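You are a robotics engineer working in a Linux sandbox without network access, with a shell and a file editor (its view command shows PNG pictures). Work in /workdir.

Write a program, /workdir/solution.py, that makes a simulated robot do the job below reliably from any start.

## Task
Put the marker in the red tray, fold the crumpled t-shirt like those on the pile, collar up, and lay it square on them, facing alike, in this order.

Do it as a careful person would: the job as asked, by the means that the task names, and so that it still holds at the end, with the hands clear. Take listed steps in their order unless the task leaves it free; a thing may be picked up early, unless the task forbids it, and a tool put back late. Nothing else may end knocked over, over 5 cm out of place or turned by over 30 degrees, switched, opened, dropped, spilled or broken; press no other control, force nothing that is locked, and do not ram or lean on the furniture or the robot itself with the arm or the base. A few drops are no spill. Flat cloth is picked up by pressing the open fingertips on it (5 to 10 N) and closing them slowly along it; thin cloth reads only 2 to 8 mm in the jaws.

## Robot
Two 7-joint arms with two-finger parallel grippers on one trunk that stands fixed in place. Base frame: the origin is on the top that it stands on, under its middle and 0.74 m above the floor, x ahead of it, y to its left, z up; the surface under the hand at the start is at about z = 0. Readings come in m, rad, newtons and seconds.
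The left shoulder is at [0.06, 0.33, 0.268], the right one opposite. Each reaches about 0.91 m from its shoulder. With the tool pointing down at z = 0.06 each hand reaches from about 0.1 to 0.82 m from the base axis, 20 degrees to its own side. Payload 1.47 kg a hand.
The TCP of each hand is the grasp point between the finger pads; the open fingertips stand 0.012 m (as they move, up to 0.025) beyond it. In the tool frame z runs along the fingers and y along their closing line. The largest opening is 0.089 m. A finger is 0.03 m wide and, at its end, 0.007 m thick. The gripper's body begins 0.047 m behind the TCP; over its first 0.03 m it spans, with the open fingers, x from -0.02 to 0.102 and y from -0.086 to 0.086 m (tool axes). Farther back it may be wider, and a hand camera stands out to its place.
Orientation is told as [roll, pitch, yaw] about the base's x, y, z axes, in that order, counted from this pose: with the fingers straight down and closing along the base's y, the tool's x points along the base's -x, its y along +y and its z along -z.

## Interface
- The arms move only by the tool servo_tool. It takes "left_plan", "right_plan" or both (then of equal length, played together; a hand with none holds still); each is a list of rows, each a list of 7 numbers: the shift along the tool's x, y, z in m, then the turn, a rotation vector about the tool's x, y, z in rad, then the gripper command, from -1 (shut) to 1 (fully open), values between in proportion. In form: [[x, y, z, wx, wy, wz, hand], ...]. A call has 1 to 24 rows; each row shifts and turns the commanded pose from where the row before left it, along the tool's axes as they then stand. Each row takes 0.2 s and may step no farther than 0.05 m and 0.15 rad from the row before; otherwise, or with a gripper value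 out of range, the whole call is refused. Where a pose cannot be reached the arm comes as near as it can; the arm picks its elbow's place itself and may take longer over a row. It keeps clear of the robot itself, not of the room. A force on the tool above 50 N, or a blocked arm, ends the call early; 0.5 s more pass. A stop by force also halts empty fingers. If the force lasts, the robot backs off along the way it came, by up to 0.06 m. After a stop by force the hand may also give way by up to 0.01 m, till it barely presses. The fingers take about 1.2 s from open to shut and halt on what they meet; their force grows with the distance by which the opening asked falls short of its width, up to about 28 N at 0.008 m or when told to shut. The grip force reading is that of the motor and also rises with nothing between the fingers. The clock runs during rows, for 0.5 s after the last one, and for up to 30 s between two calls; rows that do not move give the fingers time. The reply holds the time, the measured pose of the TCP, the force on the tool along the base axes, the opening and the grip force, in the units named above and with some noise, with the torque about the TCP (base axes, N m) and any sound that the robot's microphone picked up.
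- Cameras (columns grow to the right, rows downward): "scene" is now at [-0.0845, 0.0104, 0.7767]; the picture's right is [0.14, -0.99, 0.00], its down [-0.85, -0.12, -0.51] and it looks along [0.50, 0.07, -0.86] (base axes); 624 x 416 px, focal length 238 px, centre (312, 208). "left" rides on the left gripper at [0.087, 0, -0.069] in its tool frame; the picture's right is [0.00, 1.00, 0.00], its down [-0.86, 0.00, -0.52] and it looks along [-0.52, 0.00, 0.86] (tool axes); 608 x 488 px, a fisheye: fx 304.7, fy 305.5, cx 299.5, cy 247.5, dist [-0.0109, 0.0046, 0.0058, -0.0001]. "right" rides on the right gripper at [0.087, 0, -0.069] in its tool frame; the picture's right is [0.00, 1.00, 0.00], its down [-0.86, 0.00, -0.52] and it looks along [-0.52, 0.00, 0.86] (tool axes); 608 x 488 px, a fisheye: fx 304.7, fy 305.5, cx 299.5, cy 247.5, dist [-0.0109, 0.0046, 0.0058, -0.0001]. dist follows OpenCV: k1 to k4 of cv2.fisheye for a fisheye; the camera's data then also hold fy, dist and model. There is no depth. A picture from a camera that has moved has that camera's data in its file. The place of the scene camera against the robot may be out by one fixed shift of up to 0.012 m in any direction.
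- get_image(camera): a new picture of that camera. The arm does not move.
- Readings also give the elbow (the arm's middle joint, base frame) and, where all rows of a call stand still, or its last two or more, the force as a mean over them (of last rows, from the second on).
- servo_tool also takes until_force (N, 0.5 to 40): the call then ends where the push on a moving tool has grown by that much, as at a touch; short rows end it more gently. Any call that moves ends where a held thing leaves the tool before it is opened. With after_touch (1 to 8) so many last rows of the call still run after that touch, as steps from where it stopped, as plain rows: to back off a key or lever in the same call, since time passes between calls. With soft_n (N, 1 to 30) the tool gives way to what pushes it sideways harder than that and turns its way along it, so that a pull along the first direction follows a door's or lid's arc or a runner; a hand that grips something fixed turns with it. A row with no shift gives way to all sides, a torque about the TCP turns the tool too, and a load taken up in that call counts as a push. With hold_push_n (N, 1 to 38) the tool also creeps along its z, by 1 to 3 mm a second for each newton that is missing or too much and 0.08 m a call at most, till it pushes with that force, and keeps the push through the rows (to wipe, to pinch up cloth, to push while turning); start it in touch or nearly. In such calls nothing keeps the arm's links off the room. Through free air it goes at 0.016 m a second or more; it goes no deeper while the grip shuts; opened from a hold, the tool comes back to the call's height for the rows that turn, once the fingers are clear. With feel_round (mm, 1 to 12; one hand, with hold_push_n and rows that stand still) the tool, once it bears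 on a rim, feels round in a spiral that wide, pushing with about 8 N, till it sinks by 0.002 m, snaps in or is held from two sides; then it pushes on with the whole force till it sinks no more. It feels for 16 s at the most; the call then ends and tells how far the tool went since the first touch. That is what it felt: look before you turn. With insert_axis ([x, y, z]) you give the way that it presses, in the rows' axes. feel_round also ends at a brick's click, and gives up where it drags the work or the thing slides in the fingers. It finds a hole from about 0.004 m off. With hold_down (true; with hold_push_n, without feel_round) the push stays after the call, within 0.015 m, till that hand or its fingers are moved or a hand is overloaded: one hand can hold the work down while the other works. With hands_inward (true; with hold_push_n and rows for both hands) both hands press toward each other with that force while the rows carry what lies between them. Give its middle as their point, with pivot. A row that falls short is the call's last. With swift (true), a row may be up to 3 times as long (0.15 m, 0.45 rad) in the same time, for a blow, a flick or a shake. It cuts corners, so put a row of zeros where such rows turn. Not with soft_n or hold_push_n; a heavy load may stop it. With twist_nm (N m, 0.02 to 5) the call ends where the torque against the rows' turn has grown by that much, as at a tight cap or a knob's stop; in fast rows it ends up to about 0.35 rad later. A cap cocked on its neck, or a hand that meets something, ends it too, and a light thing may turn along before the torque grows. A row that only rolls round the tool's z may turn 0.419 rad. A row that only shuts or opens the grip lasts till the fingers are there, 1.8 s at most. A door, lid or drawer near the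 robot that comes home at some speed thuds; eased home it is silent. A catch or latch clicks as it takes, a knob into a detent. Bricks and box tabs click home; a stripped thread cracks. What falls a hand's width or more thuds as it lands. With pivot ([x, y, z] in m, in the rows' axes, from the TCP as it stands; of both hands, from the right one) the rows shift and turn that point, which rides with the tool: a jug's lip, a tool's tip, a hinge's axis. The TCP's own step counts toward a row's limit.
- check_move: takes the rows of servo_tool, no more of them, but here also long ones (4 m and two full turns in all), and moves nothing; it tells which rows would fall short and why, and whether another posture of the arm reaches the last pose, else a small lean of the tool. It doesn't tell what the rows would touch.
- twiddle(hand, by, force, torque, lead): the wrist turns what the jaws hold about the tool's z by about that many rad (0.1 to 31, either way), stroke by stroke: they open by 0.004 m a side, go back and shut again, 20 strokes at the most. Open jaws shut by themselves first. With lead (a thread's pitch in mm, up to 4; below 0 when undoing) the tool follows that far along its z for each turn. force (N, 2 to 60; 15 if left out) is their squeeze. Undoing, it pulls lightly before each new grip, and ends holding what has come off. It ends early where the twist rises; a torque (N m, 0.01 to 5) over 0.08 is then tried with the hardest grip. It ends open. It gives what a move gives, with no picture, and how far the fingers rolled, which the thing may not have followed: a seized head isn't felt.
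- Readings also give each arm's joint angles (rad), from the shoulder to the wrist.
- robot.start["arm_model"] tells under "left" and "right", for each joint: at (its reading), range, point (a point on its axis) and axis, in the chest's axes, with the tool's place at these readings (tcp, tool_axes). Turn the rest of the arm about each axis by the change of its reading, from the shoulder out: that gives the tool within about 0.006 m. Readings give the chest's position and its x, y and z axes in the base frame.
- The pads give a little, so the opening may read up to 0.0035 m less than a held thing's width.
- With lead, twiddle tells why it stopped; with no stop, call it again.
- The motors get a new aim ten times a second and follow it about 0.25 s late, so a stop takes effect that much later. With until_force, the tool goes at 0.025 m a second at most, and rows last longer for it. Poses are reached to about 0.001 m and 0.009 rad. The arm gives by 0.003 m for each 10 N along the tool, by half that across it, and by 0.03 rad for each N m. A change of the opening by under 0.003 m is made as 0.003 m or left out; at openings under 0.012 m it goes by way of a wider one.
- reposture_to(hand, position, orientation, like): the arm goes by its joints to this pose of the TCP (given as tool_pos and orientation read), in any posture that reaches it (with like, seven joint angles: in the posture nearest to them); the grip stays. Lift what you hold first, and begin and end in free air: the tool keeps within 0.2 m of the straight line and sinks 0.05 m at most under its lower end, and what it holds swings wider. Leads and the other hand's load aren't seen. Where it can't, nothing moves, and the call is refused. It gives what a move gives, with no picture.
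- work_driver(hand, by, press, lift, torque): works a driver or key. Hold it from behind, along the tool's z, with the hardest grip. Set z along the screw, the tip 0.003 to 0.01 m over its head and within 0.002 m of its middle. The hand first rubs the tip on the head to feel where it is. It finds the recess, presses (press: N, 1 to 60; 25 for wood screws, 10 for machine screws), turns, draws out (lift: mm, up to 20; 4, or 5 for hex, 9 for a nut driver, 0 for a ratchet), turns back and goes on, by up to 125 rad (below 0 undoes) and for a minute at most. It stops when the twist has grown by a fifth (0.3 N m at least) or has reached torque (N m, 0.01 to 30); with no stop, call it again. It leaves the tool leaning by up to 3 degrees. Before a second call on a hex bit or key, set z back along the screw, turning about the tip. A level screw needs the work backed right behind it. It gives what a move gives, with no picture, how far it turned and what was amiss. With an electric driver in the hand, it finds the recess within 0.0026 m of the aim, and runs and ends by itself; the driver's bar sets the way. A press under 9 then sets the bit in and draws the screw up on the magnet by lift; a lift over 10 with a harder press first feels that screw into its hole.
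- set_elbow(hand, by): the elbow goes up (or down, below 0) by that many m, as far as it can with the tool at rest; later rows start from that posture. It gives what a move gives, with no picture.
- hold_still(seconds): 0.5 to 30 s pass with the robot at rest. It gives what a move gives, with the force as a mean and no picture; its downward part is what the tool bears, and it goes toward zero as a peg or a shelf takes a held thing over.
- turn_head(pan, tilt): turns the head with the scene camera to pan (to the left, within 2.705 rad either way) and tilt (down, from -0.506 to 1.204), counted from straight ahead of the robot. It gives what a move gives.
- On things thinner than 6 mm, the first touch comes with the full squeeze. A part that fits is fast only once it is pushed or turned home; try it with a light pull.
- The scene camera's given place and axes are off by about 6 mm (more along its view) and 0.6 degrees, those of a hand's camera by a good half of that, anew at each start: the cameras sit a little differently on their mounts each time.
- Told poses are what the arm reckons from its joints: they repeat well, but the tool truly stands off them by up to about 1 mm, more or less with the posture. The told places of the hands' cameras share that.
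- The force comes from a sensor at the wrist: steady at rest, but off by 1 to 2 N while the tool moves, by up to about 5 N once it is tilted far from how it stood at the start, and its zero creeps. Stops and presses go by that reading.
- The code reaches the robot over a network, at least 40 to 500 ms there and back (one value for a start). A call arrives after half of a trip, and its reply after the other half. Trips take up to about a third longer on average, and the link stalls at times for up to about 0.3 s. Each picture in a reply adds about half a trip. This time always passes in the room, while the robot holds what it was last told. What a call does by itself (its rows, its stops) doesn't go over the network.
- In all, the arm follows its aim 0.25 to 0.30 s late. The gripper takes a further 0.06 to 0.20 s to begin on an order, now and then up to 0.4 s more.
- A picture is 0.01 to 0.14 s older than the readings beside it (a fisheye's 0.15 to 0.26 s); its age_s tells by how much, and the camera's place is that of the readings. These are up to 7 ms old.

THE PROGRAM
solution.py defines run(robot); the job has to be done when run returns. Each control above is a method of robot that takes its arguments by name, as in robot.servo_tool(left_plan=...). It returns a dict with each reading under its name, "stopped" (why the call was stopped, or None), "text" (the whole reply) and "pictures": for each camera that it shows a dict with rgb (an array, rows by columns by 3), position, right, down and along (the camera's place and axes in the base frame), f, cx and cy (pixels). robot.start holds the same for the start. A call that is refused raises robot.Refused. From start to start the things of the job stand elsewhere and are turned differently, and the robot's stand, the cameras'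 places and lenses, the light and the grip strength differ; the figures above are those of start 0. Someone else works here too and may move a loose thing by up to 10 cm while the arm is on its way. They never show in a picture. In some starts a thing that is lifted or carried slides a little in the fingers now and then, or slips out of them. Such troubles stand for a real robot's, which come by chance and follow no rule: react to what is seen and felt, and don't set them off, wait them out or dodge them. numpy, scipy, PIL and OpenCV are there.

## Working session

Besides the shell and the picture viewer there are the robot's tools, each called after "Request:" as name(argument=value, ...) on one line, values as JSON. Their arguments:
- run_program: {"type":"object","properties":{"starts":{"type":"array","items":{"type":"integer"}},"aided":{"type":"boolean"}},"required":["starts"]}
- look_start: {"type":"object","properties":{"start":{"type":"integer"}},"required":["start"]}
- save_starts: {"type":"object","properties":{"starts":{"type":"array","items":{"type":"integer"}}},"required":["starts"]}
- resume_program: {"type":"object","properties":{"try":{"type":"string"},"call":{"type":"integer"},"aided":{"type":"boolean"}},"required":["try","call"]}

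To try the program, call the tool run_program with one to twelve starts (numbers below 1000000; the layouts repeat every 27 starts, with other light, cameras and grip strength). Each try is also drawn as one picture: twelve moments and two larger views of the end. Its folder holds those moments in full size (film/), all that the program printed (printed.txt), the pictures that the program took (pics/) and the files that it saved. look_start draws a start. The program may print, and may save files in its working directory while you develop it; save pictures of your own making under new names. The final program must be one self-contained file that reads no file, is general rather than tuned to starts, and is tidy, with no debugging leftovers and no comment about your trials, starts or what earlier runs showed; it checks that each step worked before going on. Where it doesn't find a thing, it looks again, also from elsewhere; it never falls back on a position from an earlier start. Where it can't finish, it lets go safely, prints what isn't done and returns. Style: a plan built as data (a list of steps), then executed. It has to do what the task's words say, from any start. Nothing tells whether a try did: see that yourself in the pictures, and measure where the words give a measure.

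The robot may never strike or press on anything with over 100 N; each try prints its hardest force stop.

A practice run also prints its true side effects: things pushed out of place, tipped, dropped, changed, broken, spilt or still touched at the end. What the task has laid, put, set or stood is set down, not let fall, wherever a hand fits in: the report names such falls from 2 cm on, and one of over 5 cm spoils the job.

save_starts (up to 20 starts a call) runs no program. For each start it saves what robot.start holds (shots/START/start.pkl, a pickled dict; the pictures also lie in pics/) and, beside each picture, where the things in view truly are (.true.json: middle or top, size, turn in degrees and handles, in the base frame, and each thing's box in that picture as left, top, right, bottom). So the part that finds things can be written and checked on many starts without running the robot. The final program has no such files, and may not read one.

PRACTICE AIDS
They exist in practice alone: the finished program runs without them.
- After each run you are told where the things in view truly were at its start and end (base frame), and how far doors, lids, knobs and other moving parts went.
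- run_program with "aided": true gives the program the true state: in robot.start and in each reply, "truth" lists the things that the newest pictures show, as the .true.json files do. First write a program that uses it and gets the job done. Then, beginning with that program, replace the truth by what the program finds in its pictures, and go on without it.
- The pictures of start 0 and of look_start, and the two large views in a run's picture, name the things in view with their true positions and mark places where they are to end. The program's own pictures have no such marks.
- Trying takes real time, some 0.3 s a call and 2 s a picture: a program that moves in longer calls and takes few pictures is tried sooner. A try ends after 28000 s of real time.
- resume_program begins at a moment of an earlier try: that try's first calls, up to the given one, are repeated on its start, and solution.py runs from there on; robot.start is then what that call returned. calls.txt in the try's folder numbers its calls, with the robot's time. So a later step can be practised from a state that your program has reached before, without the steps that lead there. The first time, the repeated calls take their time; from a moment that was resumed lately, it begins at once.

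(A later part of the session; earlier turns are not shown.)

View /workdir/v/a.png

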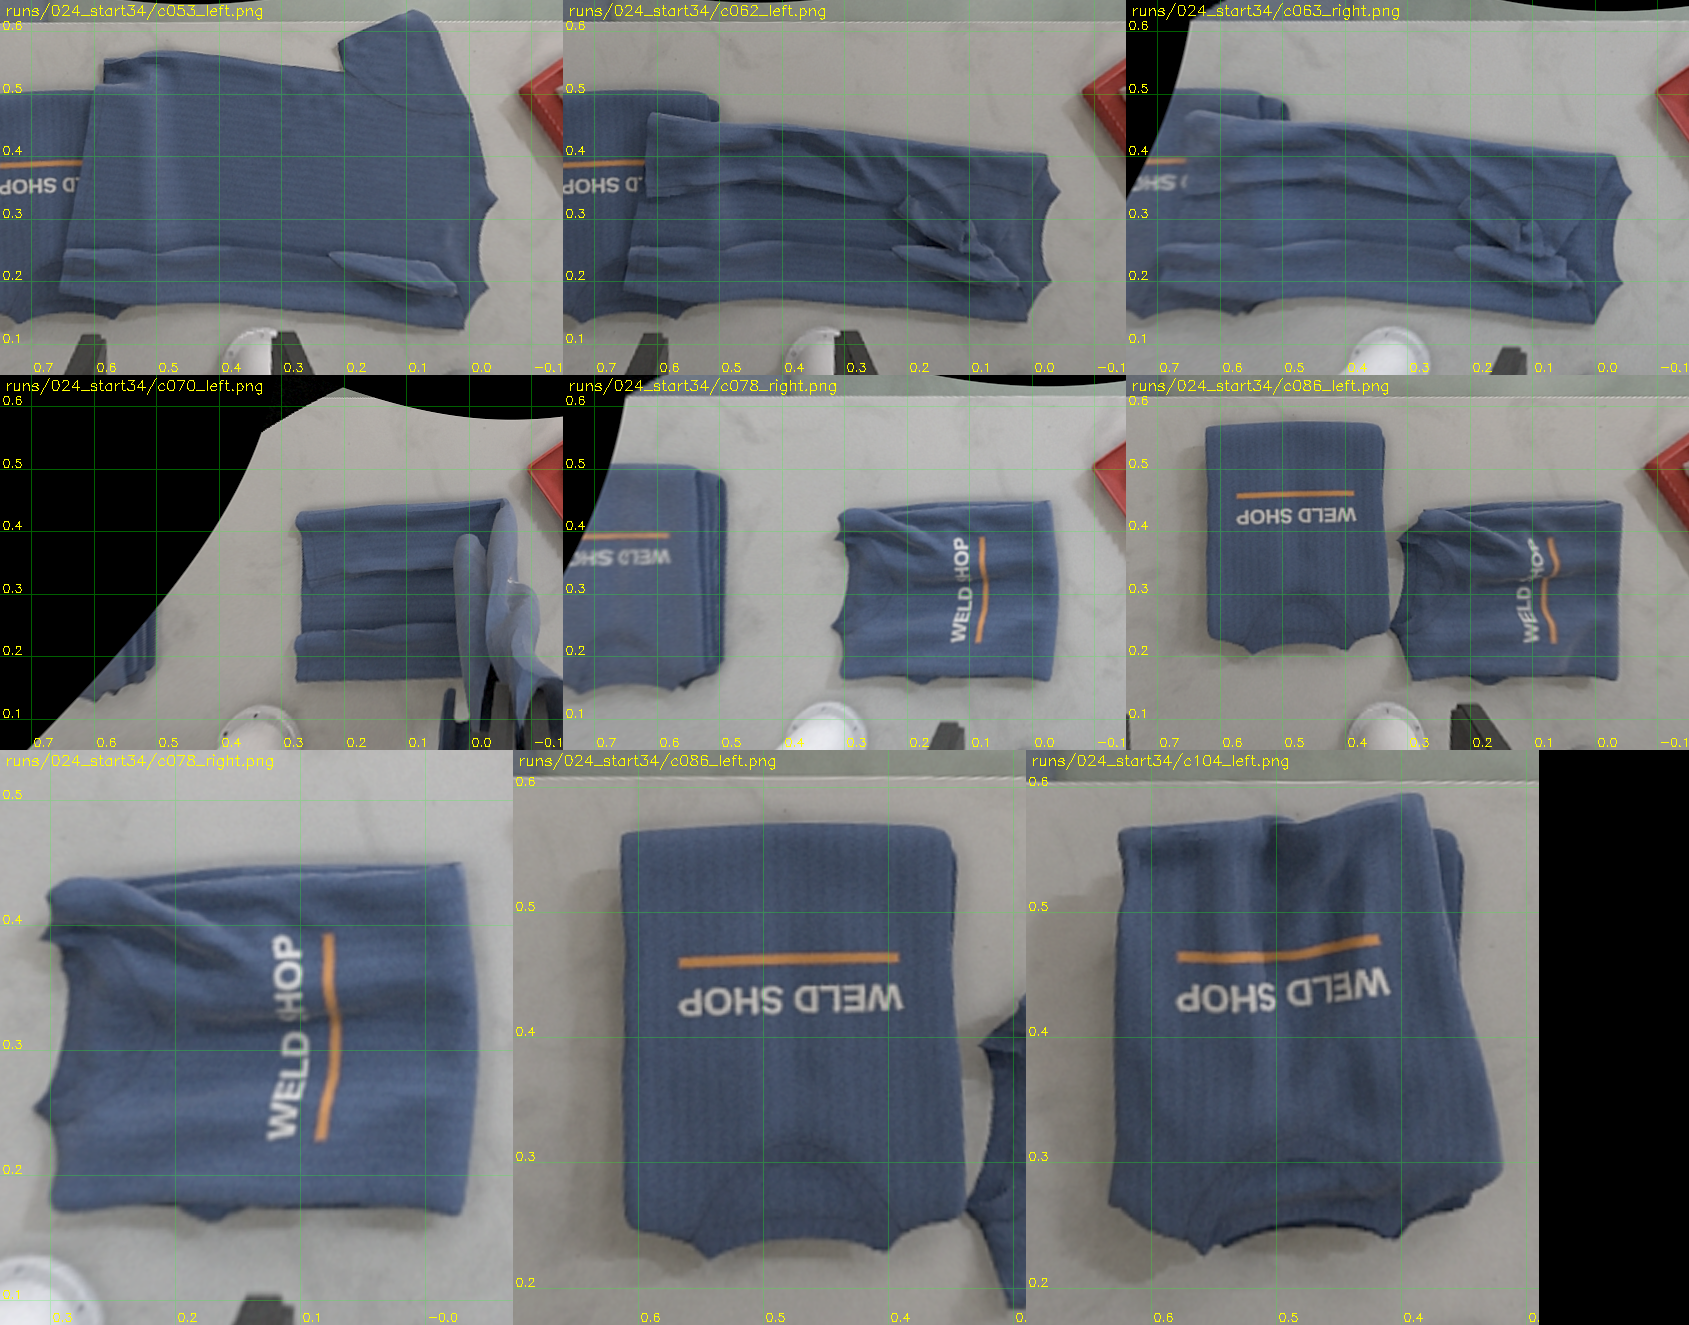

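```bash
cd /workdir && wc -l src/*.py && cat src/a_head.py src/d_job.py
```

```text
   30 src/a_head.py
  332 src/b_see.py
  176 src/c_move.py
  629 src/d_job.py
 1167 total
"""Put the marker in the tray, fold the t-shirt and lay it on the pile.

Everything is in the robot's base frame; lengths are in metres, headings in degrees.
"""
import math
from collections import namedtuple

import cv2
import numpy as np
from scipy import ndimage, optimize
from scipy.spatial.transform import Rotation


class Trouble(Exception):
    """A step did not do what it should."""


def unit(heading):
    return np.array([math.cos(math.radians(heading)), math.sin(math.radians(heading))])


def heading_of(v):
    return math.degrees(math.atan2(v[1], v[0]))


def nearest_turn(angle, to, period=360.0):
    """The angle, give or take whole periods, that is nearest to `to`."""
    return to + (angle - to + period / 2) % period - period / 2




# ---------------------------------------------------------------- the job

PINCH = 0.04
MARKER_GRIP = 0.04
SLEEVE_FROM_TIP = 0.10
CURTAIN_GRIPS = {"left": (0.655, 0.228), "right": (0.105, 0.260)}
FAR_GRIPS = {"left": (0.635, 0.232), "right": (0.145, 0.335)}
CAMERA_OUTWARD = {"left": 180, "right": 0}
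SWEEP = 0.045
STRETCH = 90.0
HEM_CORNER = np.array([(-0.09, 0.0), (0.0, 0.0), (0.0, 0.09)])
FOLD_ALLOWANCE = 0.045
FOLD_FLOORS = {"left": PILE_HEIGHT + 0.012, "right": 0.026}
STRIP_WIDTHS = {"left": 0.256, "right": 0.270}
PACKET_HEIGHT = 0.018
FOLD_GRIP = 0.012
LAY_CREEP = 0.012
SURVEYS = (
    {"left": At((0.36, 0.57), 0.42, 180, WIDE_OPEN, (6, 0)), "right": At((0.38, -0.04), 0.38, 180, lean=(6, 0))},
    {"left": At((0.42, 0.52), 0.50, 190, WIDE_OPEN, (3, 0)), "right": At((0.45, -0.12), 0.45, 160, lean=(5, 0))},
    {"left": At((0.28, 0.62), 0.50, 170, WIDE_OPEN, (10, 0)), "right": At((0.30, 0.02), 0.50, 200, lean=(15, 0))},
)
MARKER_VIEWS = [SURVEYS[0]["left"], At((0.38, 0.12), 0.42, 180, WIDE_OPEN), SURVEYS[1]["left"], SURVEYS[2]["left"],
                At((0.32, -0.12), 0.40, 170)]
OVERVIEW = {"left": At((0.40, 0.44), 0.42, 180, lean=(2, 0)), "right": At((0.38, -0.03), 0.42, 180, lean=(3, 0))}
RIGHT_ASIDE = At((0.38, -0.56), 0.36, 180, lean=(5, 0))


class Job:
    """What is known of the table, and the steps of the job."""

    def __init__(self, robot):
        self.hands = Hands(robot)
        self.edge = self.tray = self.pile = self.pile_home = None
        self.shirt = self.folds = self.far_parts = self.pleated = None
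        self.span = self.skew = self.hem = self.packet = self.from_print = self.hold = None

    # ---- looking and handling

    def search(self, name, find, views):
        """Look from one place after another till `find` gives something for the hands' pictures."""
        for view in views:
            if view:
                self.hands.move(view)
            found = find()
            if found is not None:
                return found
        raise Trouble(f"{name} was not found")

    def pinch(self, spots, top):
        """Press the open fingertips on the cloth and close them along it; a hand that misses tries farther in.

        `spots`: hand -> (place, yaw, the heading that leads farther on to the cloth)."""
        hands = self.hands
        for _ in range(3):
            hands.move({hand: At(place, top + 0.05, yaw, PINCH) for hand, (place, yaw, _) in spots.items()},
                       {hand: At(place, top) for hand, (place, _, _) in spots.items()})
            heights = {hand: hands.touch(hand, -0.006, 5.0) for hand in spots}
            hands.move({hand: At(z=heights[hand] - 0.001, grip=PINCH / 2) for hand in spots},
                       {hand: At(grip=0.0) for hand in spots})
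            spots = {hand: (place + 0.014 * unit(inward), yaw, inward)
                     for hand, (place, yaw, inward) in spots.items() if not hands.holds(hand)}
            if not spots:
                return
            dbg("missed", spots)
            hands.move({hand: At(grip=PINCH) for hand in spots})
            hands.move({hand: At(z=top + 0.02) for hand in spots})
        raise Trouble("the fingers do not catch the cloth")

    def off_step(self, spots):
        """The first of some spots at which both fingers stand on the pile, or both beside it."""
        level = [spot for spot in spots if self.pile.covers(spot, 0.04) == self.pile.covers(spot, -0.035)]
        return (level or spots)[0]

    def check_hold(self, *hands):
        for hand in hands:
            if not self.hands.holds(hand):
                raise Trouble(f"the {hand} hand holds no cloth")

    def draw_together(self, by, rise=0.0):
        tips = {hand: self.hands.tip(hand) for hand in HANDS}
        middle = (tips["left"] + tips["right"]) / 2
        return splayed({hand: At(tip[:2] + by / 2 * unit(heading_of(middle - tip)), tip[2] + rise)
                        for hand, tip in tips.items()})

    def let_go(self, sweeps=None):
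        """Slacken the cloth between the hands, so that it cannot hook on the fingertips, open them and rise.
        A hand with a sweep first brushes that way, which unrolls the edge that it held."""
        hands = self.hands
        for _ in range(2):
            dbg("ease", self.tension())
            if self.tension() > 0.4:
                hands.move(self.draw_together(min(self.tension() / STRETCH, 0.025)), speed=0.05)
        hands.move({hand: At(grip=PINCH + 0.01) for hand in HANDS})
        low, high = self.draw_together(0.015, 0.008), self.draw_together(0.015, 0.09)
        for hand, sweep in (sweeps or {}).items():
            low[hand].place = high[hand].place = low[hand].place + sweep
        forward = (max(0.30 - min(aim.place[0] for aim in high.values()), 0.0), 0.0)
        clear = {hand: At(high[hand].place + forward, 0.22) for hand in HANDS}
        hands.move(splayed(low), splayed(high), splayed(clear), OVERVIEW)

    def stand_clear(self):
        """Set down on the table whatever the hands hold, open them and lift them away."""
        hands = self.hands
        holding = [hand for hand in HANDS if hands.holds(hand)]
        if holding:
            back = (max(max(hands.tip(hand)[0] for hand in holding) - self.edge + 0.12, 0.0), 0.0)
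            hands.move({hand: At(hands.tip(hand)[:2] - back, min(hands.tip(hand)[2], 0.10)) for hand in HANDS},
                       speed=0.15)
            hands.move({hand: At(z=0.0) for hand in holding}, speed=0.1, until_force=3.0)
        hands.move({hand: At(grip=max(hands.opening(hand), PINCH)) for hand in HANDS})
        hands.move({hand: At(z=max(hands.tip(hand)[2], 0.12)) for hand in HANDS},
                   {hand: At(hands.tip(hand)[:2], max(hands.tip(hand)[2], 0.25)) for hand in HANDS})

    def silhouette(self, height=0.004):
        return Silhouette([self.hands.picture(hand) for hand in HANDS], self.edge, self.pile, height)

    # ---- getting ready

    def get_ready(self):
        self.hands.reposture("right", RIGHT_ASIDE)
        self.hands.reposture("left", SURVEYS[0]["left"])

    def survey(self):
        def table_and_pile():
            picture = self.hands.picture("left")
            edge = find_table_edge(View(picture))
            pile = edge and find_pile(picture, edge)
            return (edge, pile) if pile else None

        left_views = [{"left": view["left"]} for view in SURVEYS]
        self.edge, self.pile = self.search("the pile", table_and_pile, [None] + left_views[1:])
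        self.tray = self.search("the tray", lambda: find_tray(self.hands.picture("right")),
                                [None, {"right": At((0.45, -0.42), 0.45)}, {"right": At((0.28, -0.4), 0.5)}])

    # ---- the marker

    def pick_marker(self):
        hands = self.hands

        def look():
            return find_marker(hands.picture("left"))

        marker = self.search("the marker", look, [{"left": view} for view in MARKER_VIEWS])
        for _ in range(4):
            yaw = nearest_turn(marker.heading, 150, 180)
            hands.move({"left": At(marker.middle, 0.11, yaw, MARKER_GRIP + 0.03)})
            expected, marker = marker, self.search("the marker", look, [None, {"left": At(z=0.3)}])
            if np.linalg.norm(marker.middle - expected.middle) < 0.025:
                break
        yaw = nearest_turn(marker.heading, yaw, 180)
        on_cloth = cloth_round(hands.picture("left"), marker)
        dbg("marker", marker.middle, marker.heading, on_cloth)
        hands.move({"left": At(marker.middle, 0.08, yaw, MARKER_GRIP)}, {"left": At(z=0.07 if on_cloth else 0.028)})
        height = hands.touch("left", -0.006, 2.0 if on_cloth else 3.0)
        if height > 0.01 and not on_cloth:
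            raise Trouble("the fingers landed on something beside the marker")
        hands.move({"left": At(z=height + (0.007 if on_cloth else 0.002))}, {"left": At(grip=0.0)})
        hands.move({"left": At(z=max(height + 0.05, 0.08))})
        self.check_marker_held()

    def check_marker_held(self):
        if not 0.012 < self.hands.opening("left") < 0.026:
            raise Trouble("the marker is not in the fingers")

    def put_marker(self):
        hands = self.hands
        yaw = nearest_turn(self.tray.heading, 160, 180)
        before = self.tray.middle + (0.0, 0.13)
        over_heap = [{"left": At((self.edge - 0.18, 0.25), 0.085)}] if hands.tip("left")[1] > 0.3 else []
        hands.move(*over_heap, {"left": At(before, 0.085, yaw)})
        self.tray = self.search("the tray", lambda: find_tray(hands.picture("right")) or
                                find_tray(hands.picture("left")), [None, {"left": At(z=0.25)}])
        yaw = nearest_turn(self.tray.heading, yaw, 180)
        self.check_marker_held()
        hands.move({"left": At(self.tray.middle, 0.07, yaw)}, {"left": At(z=0.03)})
        hands.touch("left", -0.006, 2.5)
        hands.move({"left": At(grip=MARKER_GRIP)})

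    def check_marker(self):
        hands = self.hands
        hands.move({"left": At(z=max(hands.tip("left")[2], 0.15))}, {"left": At(self.tray.middle, 0.15, grip=0.06)})
        picture = hands.picture("left")
        marker = find_marker(picture)
        self.tray = find_tray(picture) or self.tray
        if marker is None or not self.tray.covers([marker.at(0.05, 0), marker.at(-0.05, 0)]).all():
            raise Trouble("the marker is not in the tray")

    # ---- spreading the shirt, with the near side folded in

    def take_heap(self):
        """The right hand takes the sleeve that lies on top, and the left hand the heap's other end."""
        hands = self.hands
        heap, mark = self.search("the shirt", lambda: find_heap(hands.picture("right"), self.edge, self.pile),
                                 (OVERVIEW, *SURVEYS))
        sleeve, downward, outward = sleeve_grip(heap, mark, SLEEVE_FROM_TIP)
        cloth = View(hands.picture("left"), 0.02).cloth(self.edge) & ~self.pile.covers(GRID, 0.015)
        end, heading = corner_grip(cloth & morph(heap, cv2.MORPH_DILATE, 0.02), -unit(outward), 0.03)
        dbg("heap", sleeve, downward, end, heading)
        self.pinch({"right": (sleeve, nearest_turn(downward, 200, 180), downward),
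                    "left": (end, nearest_turn(heading, 250, 180), heading + 180)}, 0.045)

    def shake_out(self):
        """Hang the shirt up, so that it unrolls, and trail its lowest corner on to the table."""
        hands = self.hands
        tips = {hand: hands.tip(hand)[:2] for hand in HANDS}
        span, heading = np.linalg.norm(tips["left"] - tips["right"]), heading_of(tips["left"] - tips["right"])
        yaws = {hand: hands.state[hand][3] - heading for hand in HANDS}

        def held(place, z, heading):
            return {hand: At(place + side * span / 2 * unit(heading), z, yaws[hand] + heading)
                    for hand, side in (("left", 1), ("right", -1))}

        hands.move(held((tips["left"] + tips["right"]) / 2 + (0.04, 0), 0.2, heading),
                   held((self.edge + 0.02, 0.12), 0.56, 80))
        self.check_hold("left", "right")
        dbg_picture(self, "scene")
        hands.move(held((self.edge + 0.03, 0.10), 0.42, 75), held((0.33, 0.11), 0.28, 70),
                   held((self.edge - 0.31, 0.14), 0.30, 68))
        dbg_picture(self, "scene")
        hands.move({"left": At((0.28, 0.31), 0.05), "right": At(z=0.2)})
        hands.move({"left": At(grip=0.06)})
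        hands.move({"left": At(z=0.16)}, {"left": At((self.edge - 0.09, 0.12), 0.25, 180, PINCH)})
        self.check_hold("right")

    def take_hem(self):
        hands = self.hands
        seen = Silhouette([hands.picture("left")], self.edge, self.pile)
        dbg_picture(self, "scene")
        tip, heading = corner_grip(blobs(seen.cloth, 0.01)[0], unit(-22), 0.0)
        corner, match = seen.fit(along_polyline(HEM_CORNER, 0.005), Box(tip, heading + 45), 0.025, 24)
        dbg("hem corner", tip, heading, corner.middle, corner.heading, match)
        if match < 0.8:
            raise Trouble("no corner of the hem lies flat")
        self.pinch({"left": (corner.at(-0.02, 0.022), corner.heading + 180, corner.heading + 135)}, 0.025)

    def tension(self):
        """How hard the cloth between the hands pulls."""
        line = unit(heading_of(self.hands.tip("left") - self.hands.tip("right")))
        forces = self.hands.reading["right_contact_force"], self.hands.reading["left_contact_force"]
        return np.subtract(*forces)[:2] @ line / 2

    def tray_side(self):
        """The y up to which the tray reaches."""
        return max(self.tray.at(a * self.tray.length / 2, b * self.tray.width / 2)[1] for a in (-1, 1) for b in (-1, 1))

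    def spread(self):
        """Hang the shirt out beyond the table's edge and draw it back over the edge, which smooths it."""
        hands = self.hands
        right = self.tray_side() + 0.15
        span = 0.56
        out = self.edge + 0.12
        hands.move({"left": At(hands.tip("left")[:2] + (0.03, 0.08), 0.2), "right": At((0.32, right - 0.10), 0.30)},
                   {"left": At((0.52, right + span - 0.11), 0.53, 270), "right": At((0.52, right - 0.10), 0.53, 270)})
        self.check_hold("left", "right")
        hands.move({"left": At((out + 0.03, right + span - 0.06), 0.53), "right": At((out + 0.03, right - 0.06), 0.53)},
                   {"left": At((out, right + span - 0.015), 0.40), "right": At((out, right - 0.015), 0.40)})
        dbg("tension", self.tension())
        span += np.clip((1.3 - self.tension()) / STRETCH, -0.025, 0.015)
        for hand in HANDS:
            hands.raise_elbow(hand)
        dbg_picture(self, "scene")
        left = right + span
        hands.move({"left": At((self.edge + 0.06, left), 0.075), "right": At((self.edge + 0.06, right), 0.055)},
                   {"left": At((0.38, left), 0.075), "right": At((0.30, right + 0.005), 0.055)})
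        more = np.interp(self.edge, (0.47, 0.57, 0.62), (1.0, 0.35, 0.1))
        hands.move({"left": At((0.22 - 0.055 * more, left), 0.17 + 0.03 * more),
                    "right": At((0.155 - 0.03 * more, right + 0.003), 0.205 + 0.02 * more)})
        hands.move({"left": At((0.205, left - 0.004), 0.135), "right": At((0.14, right + 0.007), 0.165)})
< truncated lines 308-389 >
...right": sleeve}
        dbg("hauled", hauls, spots, sleeve.middle, sleeve.heading, match)
        if match < 0.6:
            raise Trouble("the far side did not come on to the table")

    def fold_far_side(self):
        hands, parts = self.hands, self.far_parts
        spots = {}
        for hand, (station, grip) in FAR_GRIPS.items():
            part = parts[hand]
            spot = self.off_step([part.at(at, -min(grip, self.room(part, at))) for at in station - np.arange(0, 0.16, 0.01)])
            spots[hand] = spot, part.heading + CAMERA_OUTWARD[hand], part.heading + 90
        self.pinch(spots, 0.045)
        held = {hand: parts[hand].local(hands.tip(hand)[:2]) for hand in HANDS}
        stations, grips = {hand: held[hand][0] for hand in HANDS}, {hand: -held[hand][1] for hand in HANDS}
        if self.pleated:
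            hands.move(*[{hand: At(self.shirt.at(stations[hand], slack - grips[hand]), z) for hand in HANDS}
                         for slack, z in ((0.05, 0.10), (0.0, 0.085))], speed=0.12)
            self.shirt = Box(self.shirt.at(0, -0.012), self.shirt.heading)
            dbg_picture(self, "scene")
        arc = ((0.12, 0.36), (0.4, 0.64), (0.7, 0.48), (1.0, 0.0))
        hands.move(*self.flap_path(-1, stations, grips, self.folds, arc), speed=0.14)
        self.check_hold("left", "right")
        self.let_go({"left": SWEEP * self.shirt.across})

    # ---- in half

    def lift_shoulders(self):
        hands = self.hands
        seen = self.silhouette(0.008)
        stations = np.arange(0.06, 0.62, 0.015)
        near = straight_line(stations, seen.border(self.shirt, stations, 1))
        far = straight_line(stations, seen.border(self.shirt, stations, -1))
        if near is None or far is None:
            raise Trouble("the folded sides are not seen")
        axis = (near - far) / 2
        strip = Box(self.shirt.at(0, axis(0)), self.shirt.heading + math.degrees(math.atan(axis(1) - axis(0))))
        half = (near(0.06) + far(0.06)) / 2 - 0.028
        spots = {}
        for hand, side in (("left", -1), ("right", 1)):
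            start = Box(strip.at(0.15, side * half), strip.heading + 90)
            spots[hand] = start.at(0, seen.border(start, [0], 1)[0] - 0.027)
        dbg("strip", strip.middle, strip.heading, (near + far)([0.06, 0.65]), spots)
        self.pinch({hand: (spots[hand], strip.heading + 90, strip.heading) for hand in HANDS}, 0.035)
        middle = self.note_span(strip.heading)
        y = max(self.tray_side() - 0.08, np.interp(self.edge, (0.47, 0.57), (-0.21, -0.26)))
        x = min(np.interp(y, (-0.26, -0.17), (0.37, 0.32)), self.edge - 0.165)
        drawn = Box.between((x, y), (strip.at(SHIRT_LENGTH, 0)[0] - 0.015, y + 0.42))
        hands.move(self.shoulders(middle + (0.01, 0.015), 0.07, strip.heading),
                   self.shoulders(((middle[0] + x) / 2, middle[1] - 0.02), 0.24, (strip.heading + drawn.heading) / 2),
                   self.shoulders(drawn.middle, 0.32, drawn.heading + 3),
                   self.shoulders(drawn.at(0.13, 0), 0.30, drawn.heading), speed=0.18)
        self.check_hold("left", "right")

    def note_span(self, heading):
        """Keep in mind how the hands hold the shoulders; gives the place midway between them."""
        left, right = (self.hands.tip(hand)[:2] for hand in HANDS)
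        self.span = np.linalg.norm(left - right) + 0.004
        self.skew = nearest_turn(heading_of(right - left) - heading - 90, 0)
        return (left + right) / 2

    def shoulders(self, place, z, heading):
        frame = Box(place, heading + self.skew)
        return splayed({"left": At(frame.at(0, -self.span / 2), z, heading + 90),
                        "right": At(frame.at(0, self.span / 2), z, heading + 90)})

    def fold_in_half(self):
        hands = self.hands
        dbg_picture(self, "scene")
        seen = self.silhouette(0.008)
        held = (hands.tip("left")[:2] + hands.tip("right")[:2]) / 2
        lying = blobs(morph(seen.cloth & (GRID[..., 1] > held[1] + 0.1), cv2.MORPH_OPEN, 0.02), 0.02)
        if not lying:
            raise Trouble("the lower half is not seen")
        rough = Box.between(held, GRID[lying[0]].mean(axis=0))
        guess = Box(rough.at(np.percentile(rough.local(GRID[lying[0]])[:, 0], 97), 0), rough.heading)
        hem, match = seen.fit(along_polyline(np.array([(-0.22, 0.135), (0, 0.13), (0, -0.13), (-0.22, -0.135)])),
                              guess, 0.05, 20)
        dbg("hem", hem.middle, hem.heading, match)
        if match < 0.6:
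            raise Trouble("the hem does not lie flat")
        hands.move(*[self.shoulders(hem.at(back, 0), z, hem.heading)
                     for back, z in ((-0.12, 0.19), (-0.025, 0.09), (-0.003, 0.035))], speed=0.16)
        self.check_hold("left", "right")
        dbg_picture(self, "scene")
        self.let_go({hand: SWEEP * hem.along for hand in HANDS})
        self.hem = hem

    # ---- onto the pile

    def measure_packet(self):
        pictures = [self.hands.picture(hand) for hand in HANDS]
        seen = Silhouette(pictures, self.edge, self.pile, 0.012)
        rough = Box(self.hem.at(-0.13, 0), self.hem.heading - 180)
        stations = np.arange(-0.10, 0.15, 0.01)
        left, right = (straight_line(stations, seen.border(rough, stations, side)) for side in (1, -1))
        if left is None or right is None:
            raise Trouble("the folded shirt's sides are not seen")
        axis = (left - right) / 2
        frame = Box.between(rough.at(0, axis(0)), rough.at(1, axis(1)))
        stations = np.arange(-0.11, 0.111, 0.01)
        fold, collar = (seen.border(Box(frame.middle, frame.heading - 90), stations, side) for side in (1, -1))
        dbg("ends", np.round(collar, 3), np.round(fold, 3), frame.local(self.hem.middle))
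        collar = np.nanpercentile(collar, 90)
        fold = np.nanmedian(fold) if np.isfinite(fold).any() else self.pile.length - collar
        self.packet = Box(frame.at((fold - collar) / 2, 0), frame.heading, fold + collar, left(0) + right(0))
        dbg("packet", self.packet.middle, self.packet.heading, self.packet.length, self.packet.width)
        marks = [mark for mark in find_prints(View(pictures[1], PACKET_HEIGHT)) if self.packet.covers(mark.middle)]
        if not marks:
            raise Trouble("the print does not show on top of the folded shirt")
        self.from_print = Box(marks[0].local(self.packet.middle), self.packet.heading - marks[0].heading)
        dbg("print", marks[0].middle, marks[0].heading, marks[0].width, self.from_print.middle)

    def lift_packet(self):
        """Take the folded shirt by its fold, so that both halves hang from the hands and it can be turned."""
        hands, packet = self.hands, self.packet
        heading = packet.heading + 180
        self.pinch({hand: (packet.at(packet.length / 2 - FOLD_GRIP, out), heading + 90, heading)
                    for hand, out in (("left", 0.10), ("right", -0.108))}, 0.04)
        dbg_picture(self, "scene")
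        middle = self.note_span(heading)
        self.hold = packet.local(middle)
        hands.move(*[self.shoulders(middle - back * packet.along, z, heading + turn)
                     for back, z, turn in ((0.02, 0.10, 0), (0.09, 0.25, 5), (0.19, 0.41, 20))], speed=0.18)
        dbg_picture(self, "scene")
        self.check_hold("left", "right")

    def lay_packet(self):
        """Trail the loose ends over the pile's collar end, and lay the shirt down from there."""
        hands, pile = self.hands, self.pile
        heading = pile.heading + 180
        goal = Box(pile.at(*self.hold - (LAY_CREEP, 0)), pile.heading)
        hang = self.packet.length / 2 + self.hold[0]
        hands.move(self.shoulders(goal.at(-hang + 0.08, -0.15), hang + 0.07, heading - 30),
                   self.shoulders(goal.at(-hang - 0.015, 0), hang + 0.06, heading), speed=0.15)
        dbg_picture(self, "scene")
        hands.move(self.shoulders(goal.at(-hang - 0.025, 0), hang + 0.015, heading),
                   self.shoulders(goal.at(-0.5 * hang, 0), PILE_HEIGHT + 0.5 * hang - 0.015, heading), speed=0.10)
        dbg_picture(self, "scene")
        hands.move(self.shoulders(goal.at(-0.04, 0), PILE_HEIGHT + 0.045, heading),
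                   self.shoulders(goal.middle, PILE_HEIGHT + 0.025, heading), speed=0.10)
        self.check_hold("left", "right")
        dbg_picture(self, "scene")
        self.let_go({hand: SWEEP * pile.along for hand in HANDS})

    def look_at_pile(self, height=PILE_HEIGHT):
        """Find the pile again from above, and give the picture."""
        hands = self.hands

        def look():
            picture = hands.picture("left")
            pile = find_pile(picture, self.edge + 0.15, self.pile.middle, height)
            return (pile, picture) if pile else None

        x, y = max(self.pile.middle[0], 0.30), min(self.pile.middle[1], 0.62)
        self.pile, picture = self.search("the pile", look, [
            {"left": At((x + dx, y + dy), z, 180, WIDE_OPEN, (4, 0))}
            for dx, dy, z in ((0.02, 0.0, 0.42), (-0.02, -0.04, 0.48), (0.06, 0.02, 0.48))])
        dbg("pile", self.pile.middle, self.pile.heading, self.pile.length, self.pile.width)
        return picture

    def push_pile(self, shift):
        """Slide the pile with the left hand's open fingers, set against the side that the shift leads away from."""
        hands, pile = self.hands, self.pile
        way = heading_of(shift)
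        inward = nearest_turn(pile.heading, way, 90)
        depth = np.abs(pile.local(pile.middle + unit(inward))) @ (pile.length, pile.width) / 2
        contact = pile.middle - depth / math.cos(math.radians(way - inward)) * unit(way)
        start, end = contact - 0.04 * unit(inward), contact + shift - 0.015 * unit(inward)
        yaw = nearest_turn(inward, 135, 180)
        hands.move({"left": At(z=max(hands.tip("left")[2], 0.14))}, {"left": At(start, 0.14, yaw, WIDE_OPEN)},
                   {"left": At(z=0.04)})
        if hands.move({"left": At(z=-0.006)}, speed=0.1, until_force=6.0):
            raise Trouble("the fingers landed on something beside the pile")
        hands.move({"left": At(contact - 0.015 * unit(inward))}, {"left": At(end)}, speed=0.07)
        hands.move({"left": At(end - 0.025 * unit(inward))}, {"left": At(z=0.14)})
        self.pile = Box(pile.middle + shift, pile.heading, pile.length, pile.width)

    def fetch_pile(self):
        """Draw the pile up beside the folded shirt, where both hands reach over it; it goes back afterwards."""
        self.look_at_pile()
        if self.pile_home is None:
            self.pile_home = self.pile
        packet = self.packet
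        beside = max(packet.at(-packet.length / 2, out)[1] for out in (-0.11, 0.11)) + self.pile.width / 2 + 0.016
        shift = (np.interp(self.edge, (0.47, 0.62), (0.385, 0.405)), beside) - self.pile.middle
        if shift[0] > 0.55 * abs(shift[1]):
            self.push_pile(shift * (1, 0))
            shift[0] = 0.0
        self.push_pile(shift)
        self.look_at_pile()

    def check_stack(self):
        """The print tells how the shirt lies on the pile, and the outline whether anything sticks out."""
        bare = self.pile
        picture = self.look_at_pile(PILE_HEIGHT + PACKET_HEIGHT)
        stack, self.pile = self.pile, bare
        marks = [mark for mark in find_prints(View(picture, PILE_HEIGHT + PACKET_HEIGHT + 0.008))
                 if bare.covers(mark.middle)]
        if not marks:
            raise Trouble("the print does not show on top of the pile")
        laid = Box(marks[0].at(*self.from_print.middle), marks[0].heading + self.from_print.heading)
        dbg("laid", bare.local(laid.middle), laid.heading - bare.heading, "stack", bare.local(stack.middle), stack.length - bare.length, stack.width - bare.width)

    def return_pile(self):
        for _ in range(3):
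            shift = self.pile_home.middle - self.pile.middle
            if np.linalg.norm(shift) < 0.025:
                self.pile_home = None
                return
            if abs(shift[0]) > 0.55 * abs(shift[1]) > 0.01:
                self.push_pile(shift * (0, 1))
                shift[1] = 0.0
            self.push_pile(shift)
            self.look_at_pile(PILE_HEIGHT + PACKET_HEIGHT)
        raise Trouble("the pile is not back in its place")


# ---------------------------------------------------------------- the plan

Step = namedtuple("Step", "aim action retry_from")
PLAN = [
    Step("bring the arms into posture", Job.get_ready, Job.get_ready),
    Step("find the pile and the tray", Job.survey, Job.get_ready),
    Step("pick up the marker", Job.pick_marker, Job.pick_marker),
    Step("put the marker in the tray", Job.put_marker, Job.check_marker),
    Step("see that the marker is in the tray", Job.check_marker, Job.pick_marker),
    Step("take hold of the crumpled shirt", Job.take_heap, Job.take_heap),
    Step("shake the shirt out", Job.shake_out, None),
    Step("take hold of its hem", Job.take_hem, None),
    Step("spread it face down", Job.spread, None),
    Step("fold in the near side", Job.fold_near_side, None),
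    Step("look at the far side", Job.look_at_far_side, None),
    Step("bring the far side on to the table", Job.haul_in, None),
    Step("fold in the far side", Job.fold_far_side, None),
    Step("lift the shoulders", Job.lift_shoulders, None),
    Step("fold the shirt in half", Job.fold_in_half, None),
    Step("measure the folded shirt", Job.measure_packet, None),
    Step("draw the pile within reach", Job.fetch_pile, Job.fetch_pile),
    Step("lift the folded shirt", Job.lift_packet, None),
    Step("lay it on the pile", Job.lay_packet, None),
    Step("see that it lies square", Job.check_stack, None),
    Step("slide the pile back to its place", Job.return_pile, None),
]
RETRIES = 6


def attempt(action, job):
    """Carry out one action; gives what went wrong, if anything."""
    try:
        action(job)
    except (Trouble, job.hands.robot.Refused) as trouble:
        return str(trouble)
    return None


def run(robot):
    job = Job(robot)
    actions = [step.action for step in PLAN]
    index, retries = 0, RETRIES
    dbg_start = dbg_restore(job, index); index = dbg_start
    while index < len(PLAN):
        step = PLAN[index]
        dbg_state(job, step.action.__name__)
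        trouble = attempt(step.action, job)
        if trouble is None:
            index += 1
            continue
        print(f"Could not {step.aim}: {trouble}.")
        attempt(Job.stand_clear, job)
        if step.retry_from is None or not retries:
            if job.pile_home is not None:
                attempt(Job.return_pile, job)
            print("Not done: " + "; ".join(step.aim for step in PLAN[index:]) + ".")
            return
        index, retries = actions.index(step.retry_from), retries - 1
    print("Done: the marker is in the tray, and the shirt lies folded on the pile.")
```

```bash
cd /workdir && cat src/c_move.py
```

```text
# ---------------------------------------------------------------- moving

HANDS = ("left", "right")
SHOULDERS = {"left": np.array([0.06, 0.33, 0.268]), "right": np.array([0.06, -0.33, 0.268])}
FINGERS_DOWN = np.diag([-1.0, 1.0, -1.0])
UPPER_ARM, FOREARM, ELBOW_BACK = 0.298, 0.351, 0.24
FINGERTIP = 0.025
WIDE_OPEN = 0.089
ROW_TIME, ROW_TURN, MOST_ROWS = 0.2, 0.135, 24
ELBOW_UP = [0.0, -0.4, 0.0, 1.9, 0.0, 1.5, 0.0]


class At:
    """An aim for one hand's fingertips. What is left out stays as it is.

    The fingers close across `yaw`, and the camera sits opposite to it. `lean` is the (x, y) angle by
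    which they point away from straight down; left out, it is the least that the arm needs."""

    def __init__(self, place=None, z=None, yaw=None, grip=None, lean=None):
        self.place, self.z, self.yaw, self.grip, self.lean = place, z, yaw, grip, lean


def needed_lean(hand, tip):
    """The least lean, toward or away from the shoulder, that keeps the wrist within reach and the elbow
    off the wall behind the robot."""
    offset = tip - SHOULDERS[hand]
    distance = np.hypot(*offset[:2])
    for lean in sorted(range(-70, 81), key=abs):
        sin, cos = math.sin(math.radians(lean)), math.cos(math.radians(lean))
        out, up = distance - 0.272 * sin - 0.076 * cos, offset[2] + 0.272 * cos - 0.076 * sin
        wrist = math.hypot(out, up)
        if 0.17 <= wrist <= 0.615:
            spread = math.acos((UPPER_ARM ** 2 + wrist ** 2 - FOREARM ** 2) / (2 * UPPER_ARM * wrist))
            if math.atan2(out, up) - spread > -ELBOW_BACK:
                return lean * offset[:2] / distance
    return 65 * offset[:2] / distance


def splayed(aims):
    """Aims for both hands, with the wrists leant apart where the right one would stand close under the left arm."""
    left_arm = Box.between(SHOULDERS["left"][:2], aims["left"].place)
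    right = aims["right"]
    wrist = right.place - 0.272 * np.radians(needed_lean("right", np.array([*right.place, right.z])))
    splay = np.interp(-left_arm.local(wrist)[1], (0.08, 0.21), (16, 0))
    for hand, away in (("left", left_arm.across), ("right", unit(-90))):
        aim = aims[hand]
        shifted = aim.place + 0.272 * math.radians(splay) * away
        aim.lean = needed_lean(hand, np.array([*shifted, aim.z])) - splay * away
    return aims


def tool_pose(state):
    """TCP and axes for a hand's state: fingertip x, y, z, yaw, lean x, lean y, opening."""
    axes = (Rotation.from_rotvec(np.radians([state[5], -state[4], 0.0]))
            * Rotation.from_euler("z", state[3], degrees=True)).as_matrix() @ FINGERS_DOWN
    return state[:3] - FINGERTIP * axes[:, 2], axes


class Hands:
    """Both arms, moved through aims in the base frame."""

    def __init__(self, robot):
        self.robot, self.reading = robot, robot.start
        self.state = {}
        for hand in HANDS:
            opening = self.opening(hand)
            self.state[hand] = self.measured(hand, 180.0, opening if opening > 0.025 else 0.0)

    def opening(self, hand):
        return self.reading[hand + "_gripper_width"]

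    def holds(self, hand):
        return self.state[hand][6] == 0 and self.opening(hand) > 0.0012

    def tip(self, hand):
        return self.state[hand][:3].copy()

    def measured(self, hand, yaw_near, opening):
        turn = Rotation.from_euler("xyz", self.reading[hand + "_orientation"])
        fingers = turn.apply([0.0, 0.0, -1.0])
        lean = math.degrees(math.acos(np.clip(-fingers[2], -1, 1))) * unit(heading_of(fingers))
        upright = Rotation.from_rotvec(np.radians([-lean[1], lean[0], 0.0])) * turn
        yaw = nearest_turn(heading_of(upright.apply([1.0, 0.0, 0.0])), yaw_near)
        return np.array([*(self.reading[hand + "_tool_pos"] + FINGERTIP * fingers), yaw, *lean, opening])

    def note(self, reply):
        """Take in a reply. A hand that was stopped or fell short goes on from where it is."""
        self.reading = {**self.reading, **reply}
        for hand, state in self.state.items():
            now = self.measured(hand, state[3], state[6])
            astray = np.linalg.norm(now[:3] - state[:3]) > 0.015 or np.abs(now - state)[3:6].max() > 6
            if reply["stopped"] or astray:
                self.state[hand] = now
        return reply["stopped"]

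    @staticmethod
    def aimed(hand, state, aim):
        state = state.copy()
        for index, value in ((slice(0, 2), aim.place), (2, aim.z), (3, aim.yaw), (6, aim.grip)):
            if value is not None:
                state[index] = value
        if aim.lean is not None:
            state[4:6] = aim.lean
        elif aim.place is not None:
            state[4:6] = needed_lean(hand, state[:3])
        return state

    @staticmethod
    def steps(start, end, speed):
        """The states, a row apart, that lead from one state of the hands to another."""
        count = 1
        for hand in end:
            change = end[hand] - start[hand]
            turn = math.radians(math.hypot(change[3], np.linalg.norm(change[4:6])))
            count = max(count, np.linalg.norm(change[:3]) / (speed * ROW_TIME), turn / ROW_TURN)
        count = math.ceil(count - 1e-6)
        return [{hand: start[hand] + (end[hand] - start[hand]) * i / count for hand in end}
                for i in range(1, count + 1)]

    def rows(self, hand, states):
        position, axes = tool_pose(self.state[hand])
        rows = []
        for state in states:
            next_position, next_axes = tool_pose(state[hand])
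            turn = Rotation.from_matrix(axes.T @ next_axes).as_rotvec()
            grip = np.clip(2 * state[hand][6] / WIDE_OPEN - 1, -1, 1)
            rows.append([float(v) for v in (*axes.T @ (next_position - position), *turn, grip)])
            position, axes = next_position, next_axes
        return rows

    def move(self, *waypoints, speed=0.22, until_force=None):
        """Pass through waypoints, each a dict of hand -> At. With `until_force`, tells whether it touched."""
        hands = [hand for hand in HANDS if any(hand in waypoint for waypoint in waypoints)]
        path = [{hand: self.state[hand] for hand in hands}]
        for waypoint in waypoints:
            goal = {hand: self.aimed(hand, path[-1][hand], waypoint.get(hand, At())) for hand in hands}
            path += self.steps(path[-1], goal, speed)
        path = path[1:]
        guard = {"until_force": until_force} if until_force else {}
        for _ in range(12):
            path = self.steps(self.state, path[0], speed) + path[1:]
            count = math.ceil(len(path) / math.ceil(len(path) / MOST_ROWS))
            part, path = path[:count], path[count:]
            plans = {hand + "_plan": self.rows(hand, part) for hand in hands}
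            self.state.update(part[-1])
            stopped = self.note(self.robot.servo_tool(**plans, **guard))
            if stopped and not until_force:
                raise Trouble(f"a move was stopped: {stopped}")
            if stopped or not path:
                return bool(stopped)
        raise Trouble("an arm cannot follow its path")

    def reposture(self, hand, aim):
        """Go by the joints to a posture from which the wrist can turn far either way."""
        state = self.aimed(hand, self.state[hand], aim)
        position, axes = tool_pose(state)
        angles = Rotation.from_matrix(axes @ FINGERS_DOWN).as_euler("xyz")
        reply = self.robot.reposture_to(hand=hand, position=position.tolist(), orientation=angles.tolist(),
                                        like=ELBOW_UP)
        self.state[hand] = state
        self.note(reply)

    def raise_elbow(self, hand):
        self.note(self.robot.set_elbow(hand=hand, by=0.05))

    def touch(self, hand, lowest, force):
        """Lower a hand till it presses with `force`, and give the height of its fingertips there."""
        if not self.move({hand: At(z=lowest)}, speed=0.1, until_force=force):
            raise Trouble(f"the {hand} hand felt nothing beneath it")
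        return self.tip(hand)[2]

    def picture(self, camera):
        """A picture taken after the camera has come to rest."""
        return self.robot.get_image(camera=camera)["pictures"][camera]
```

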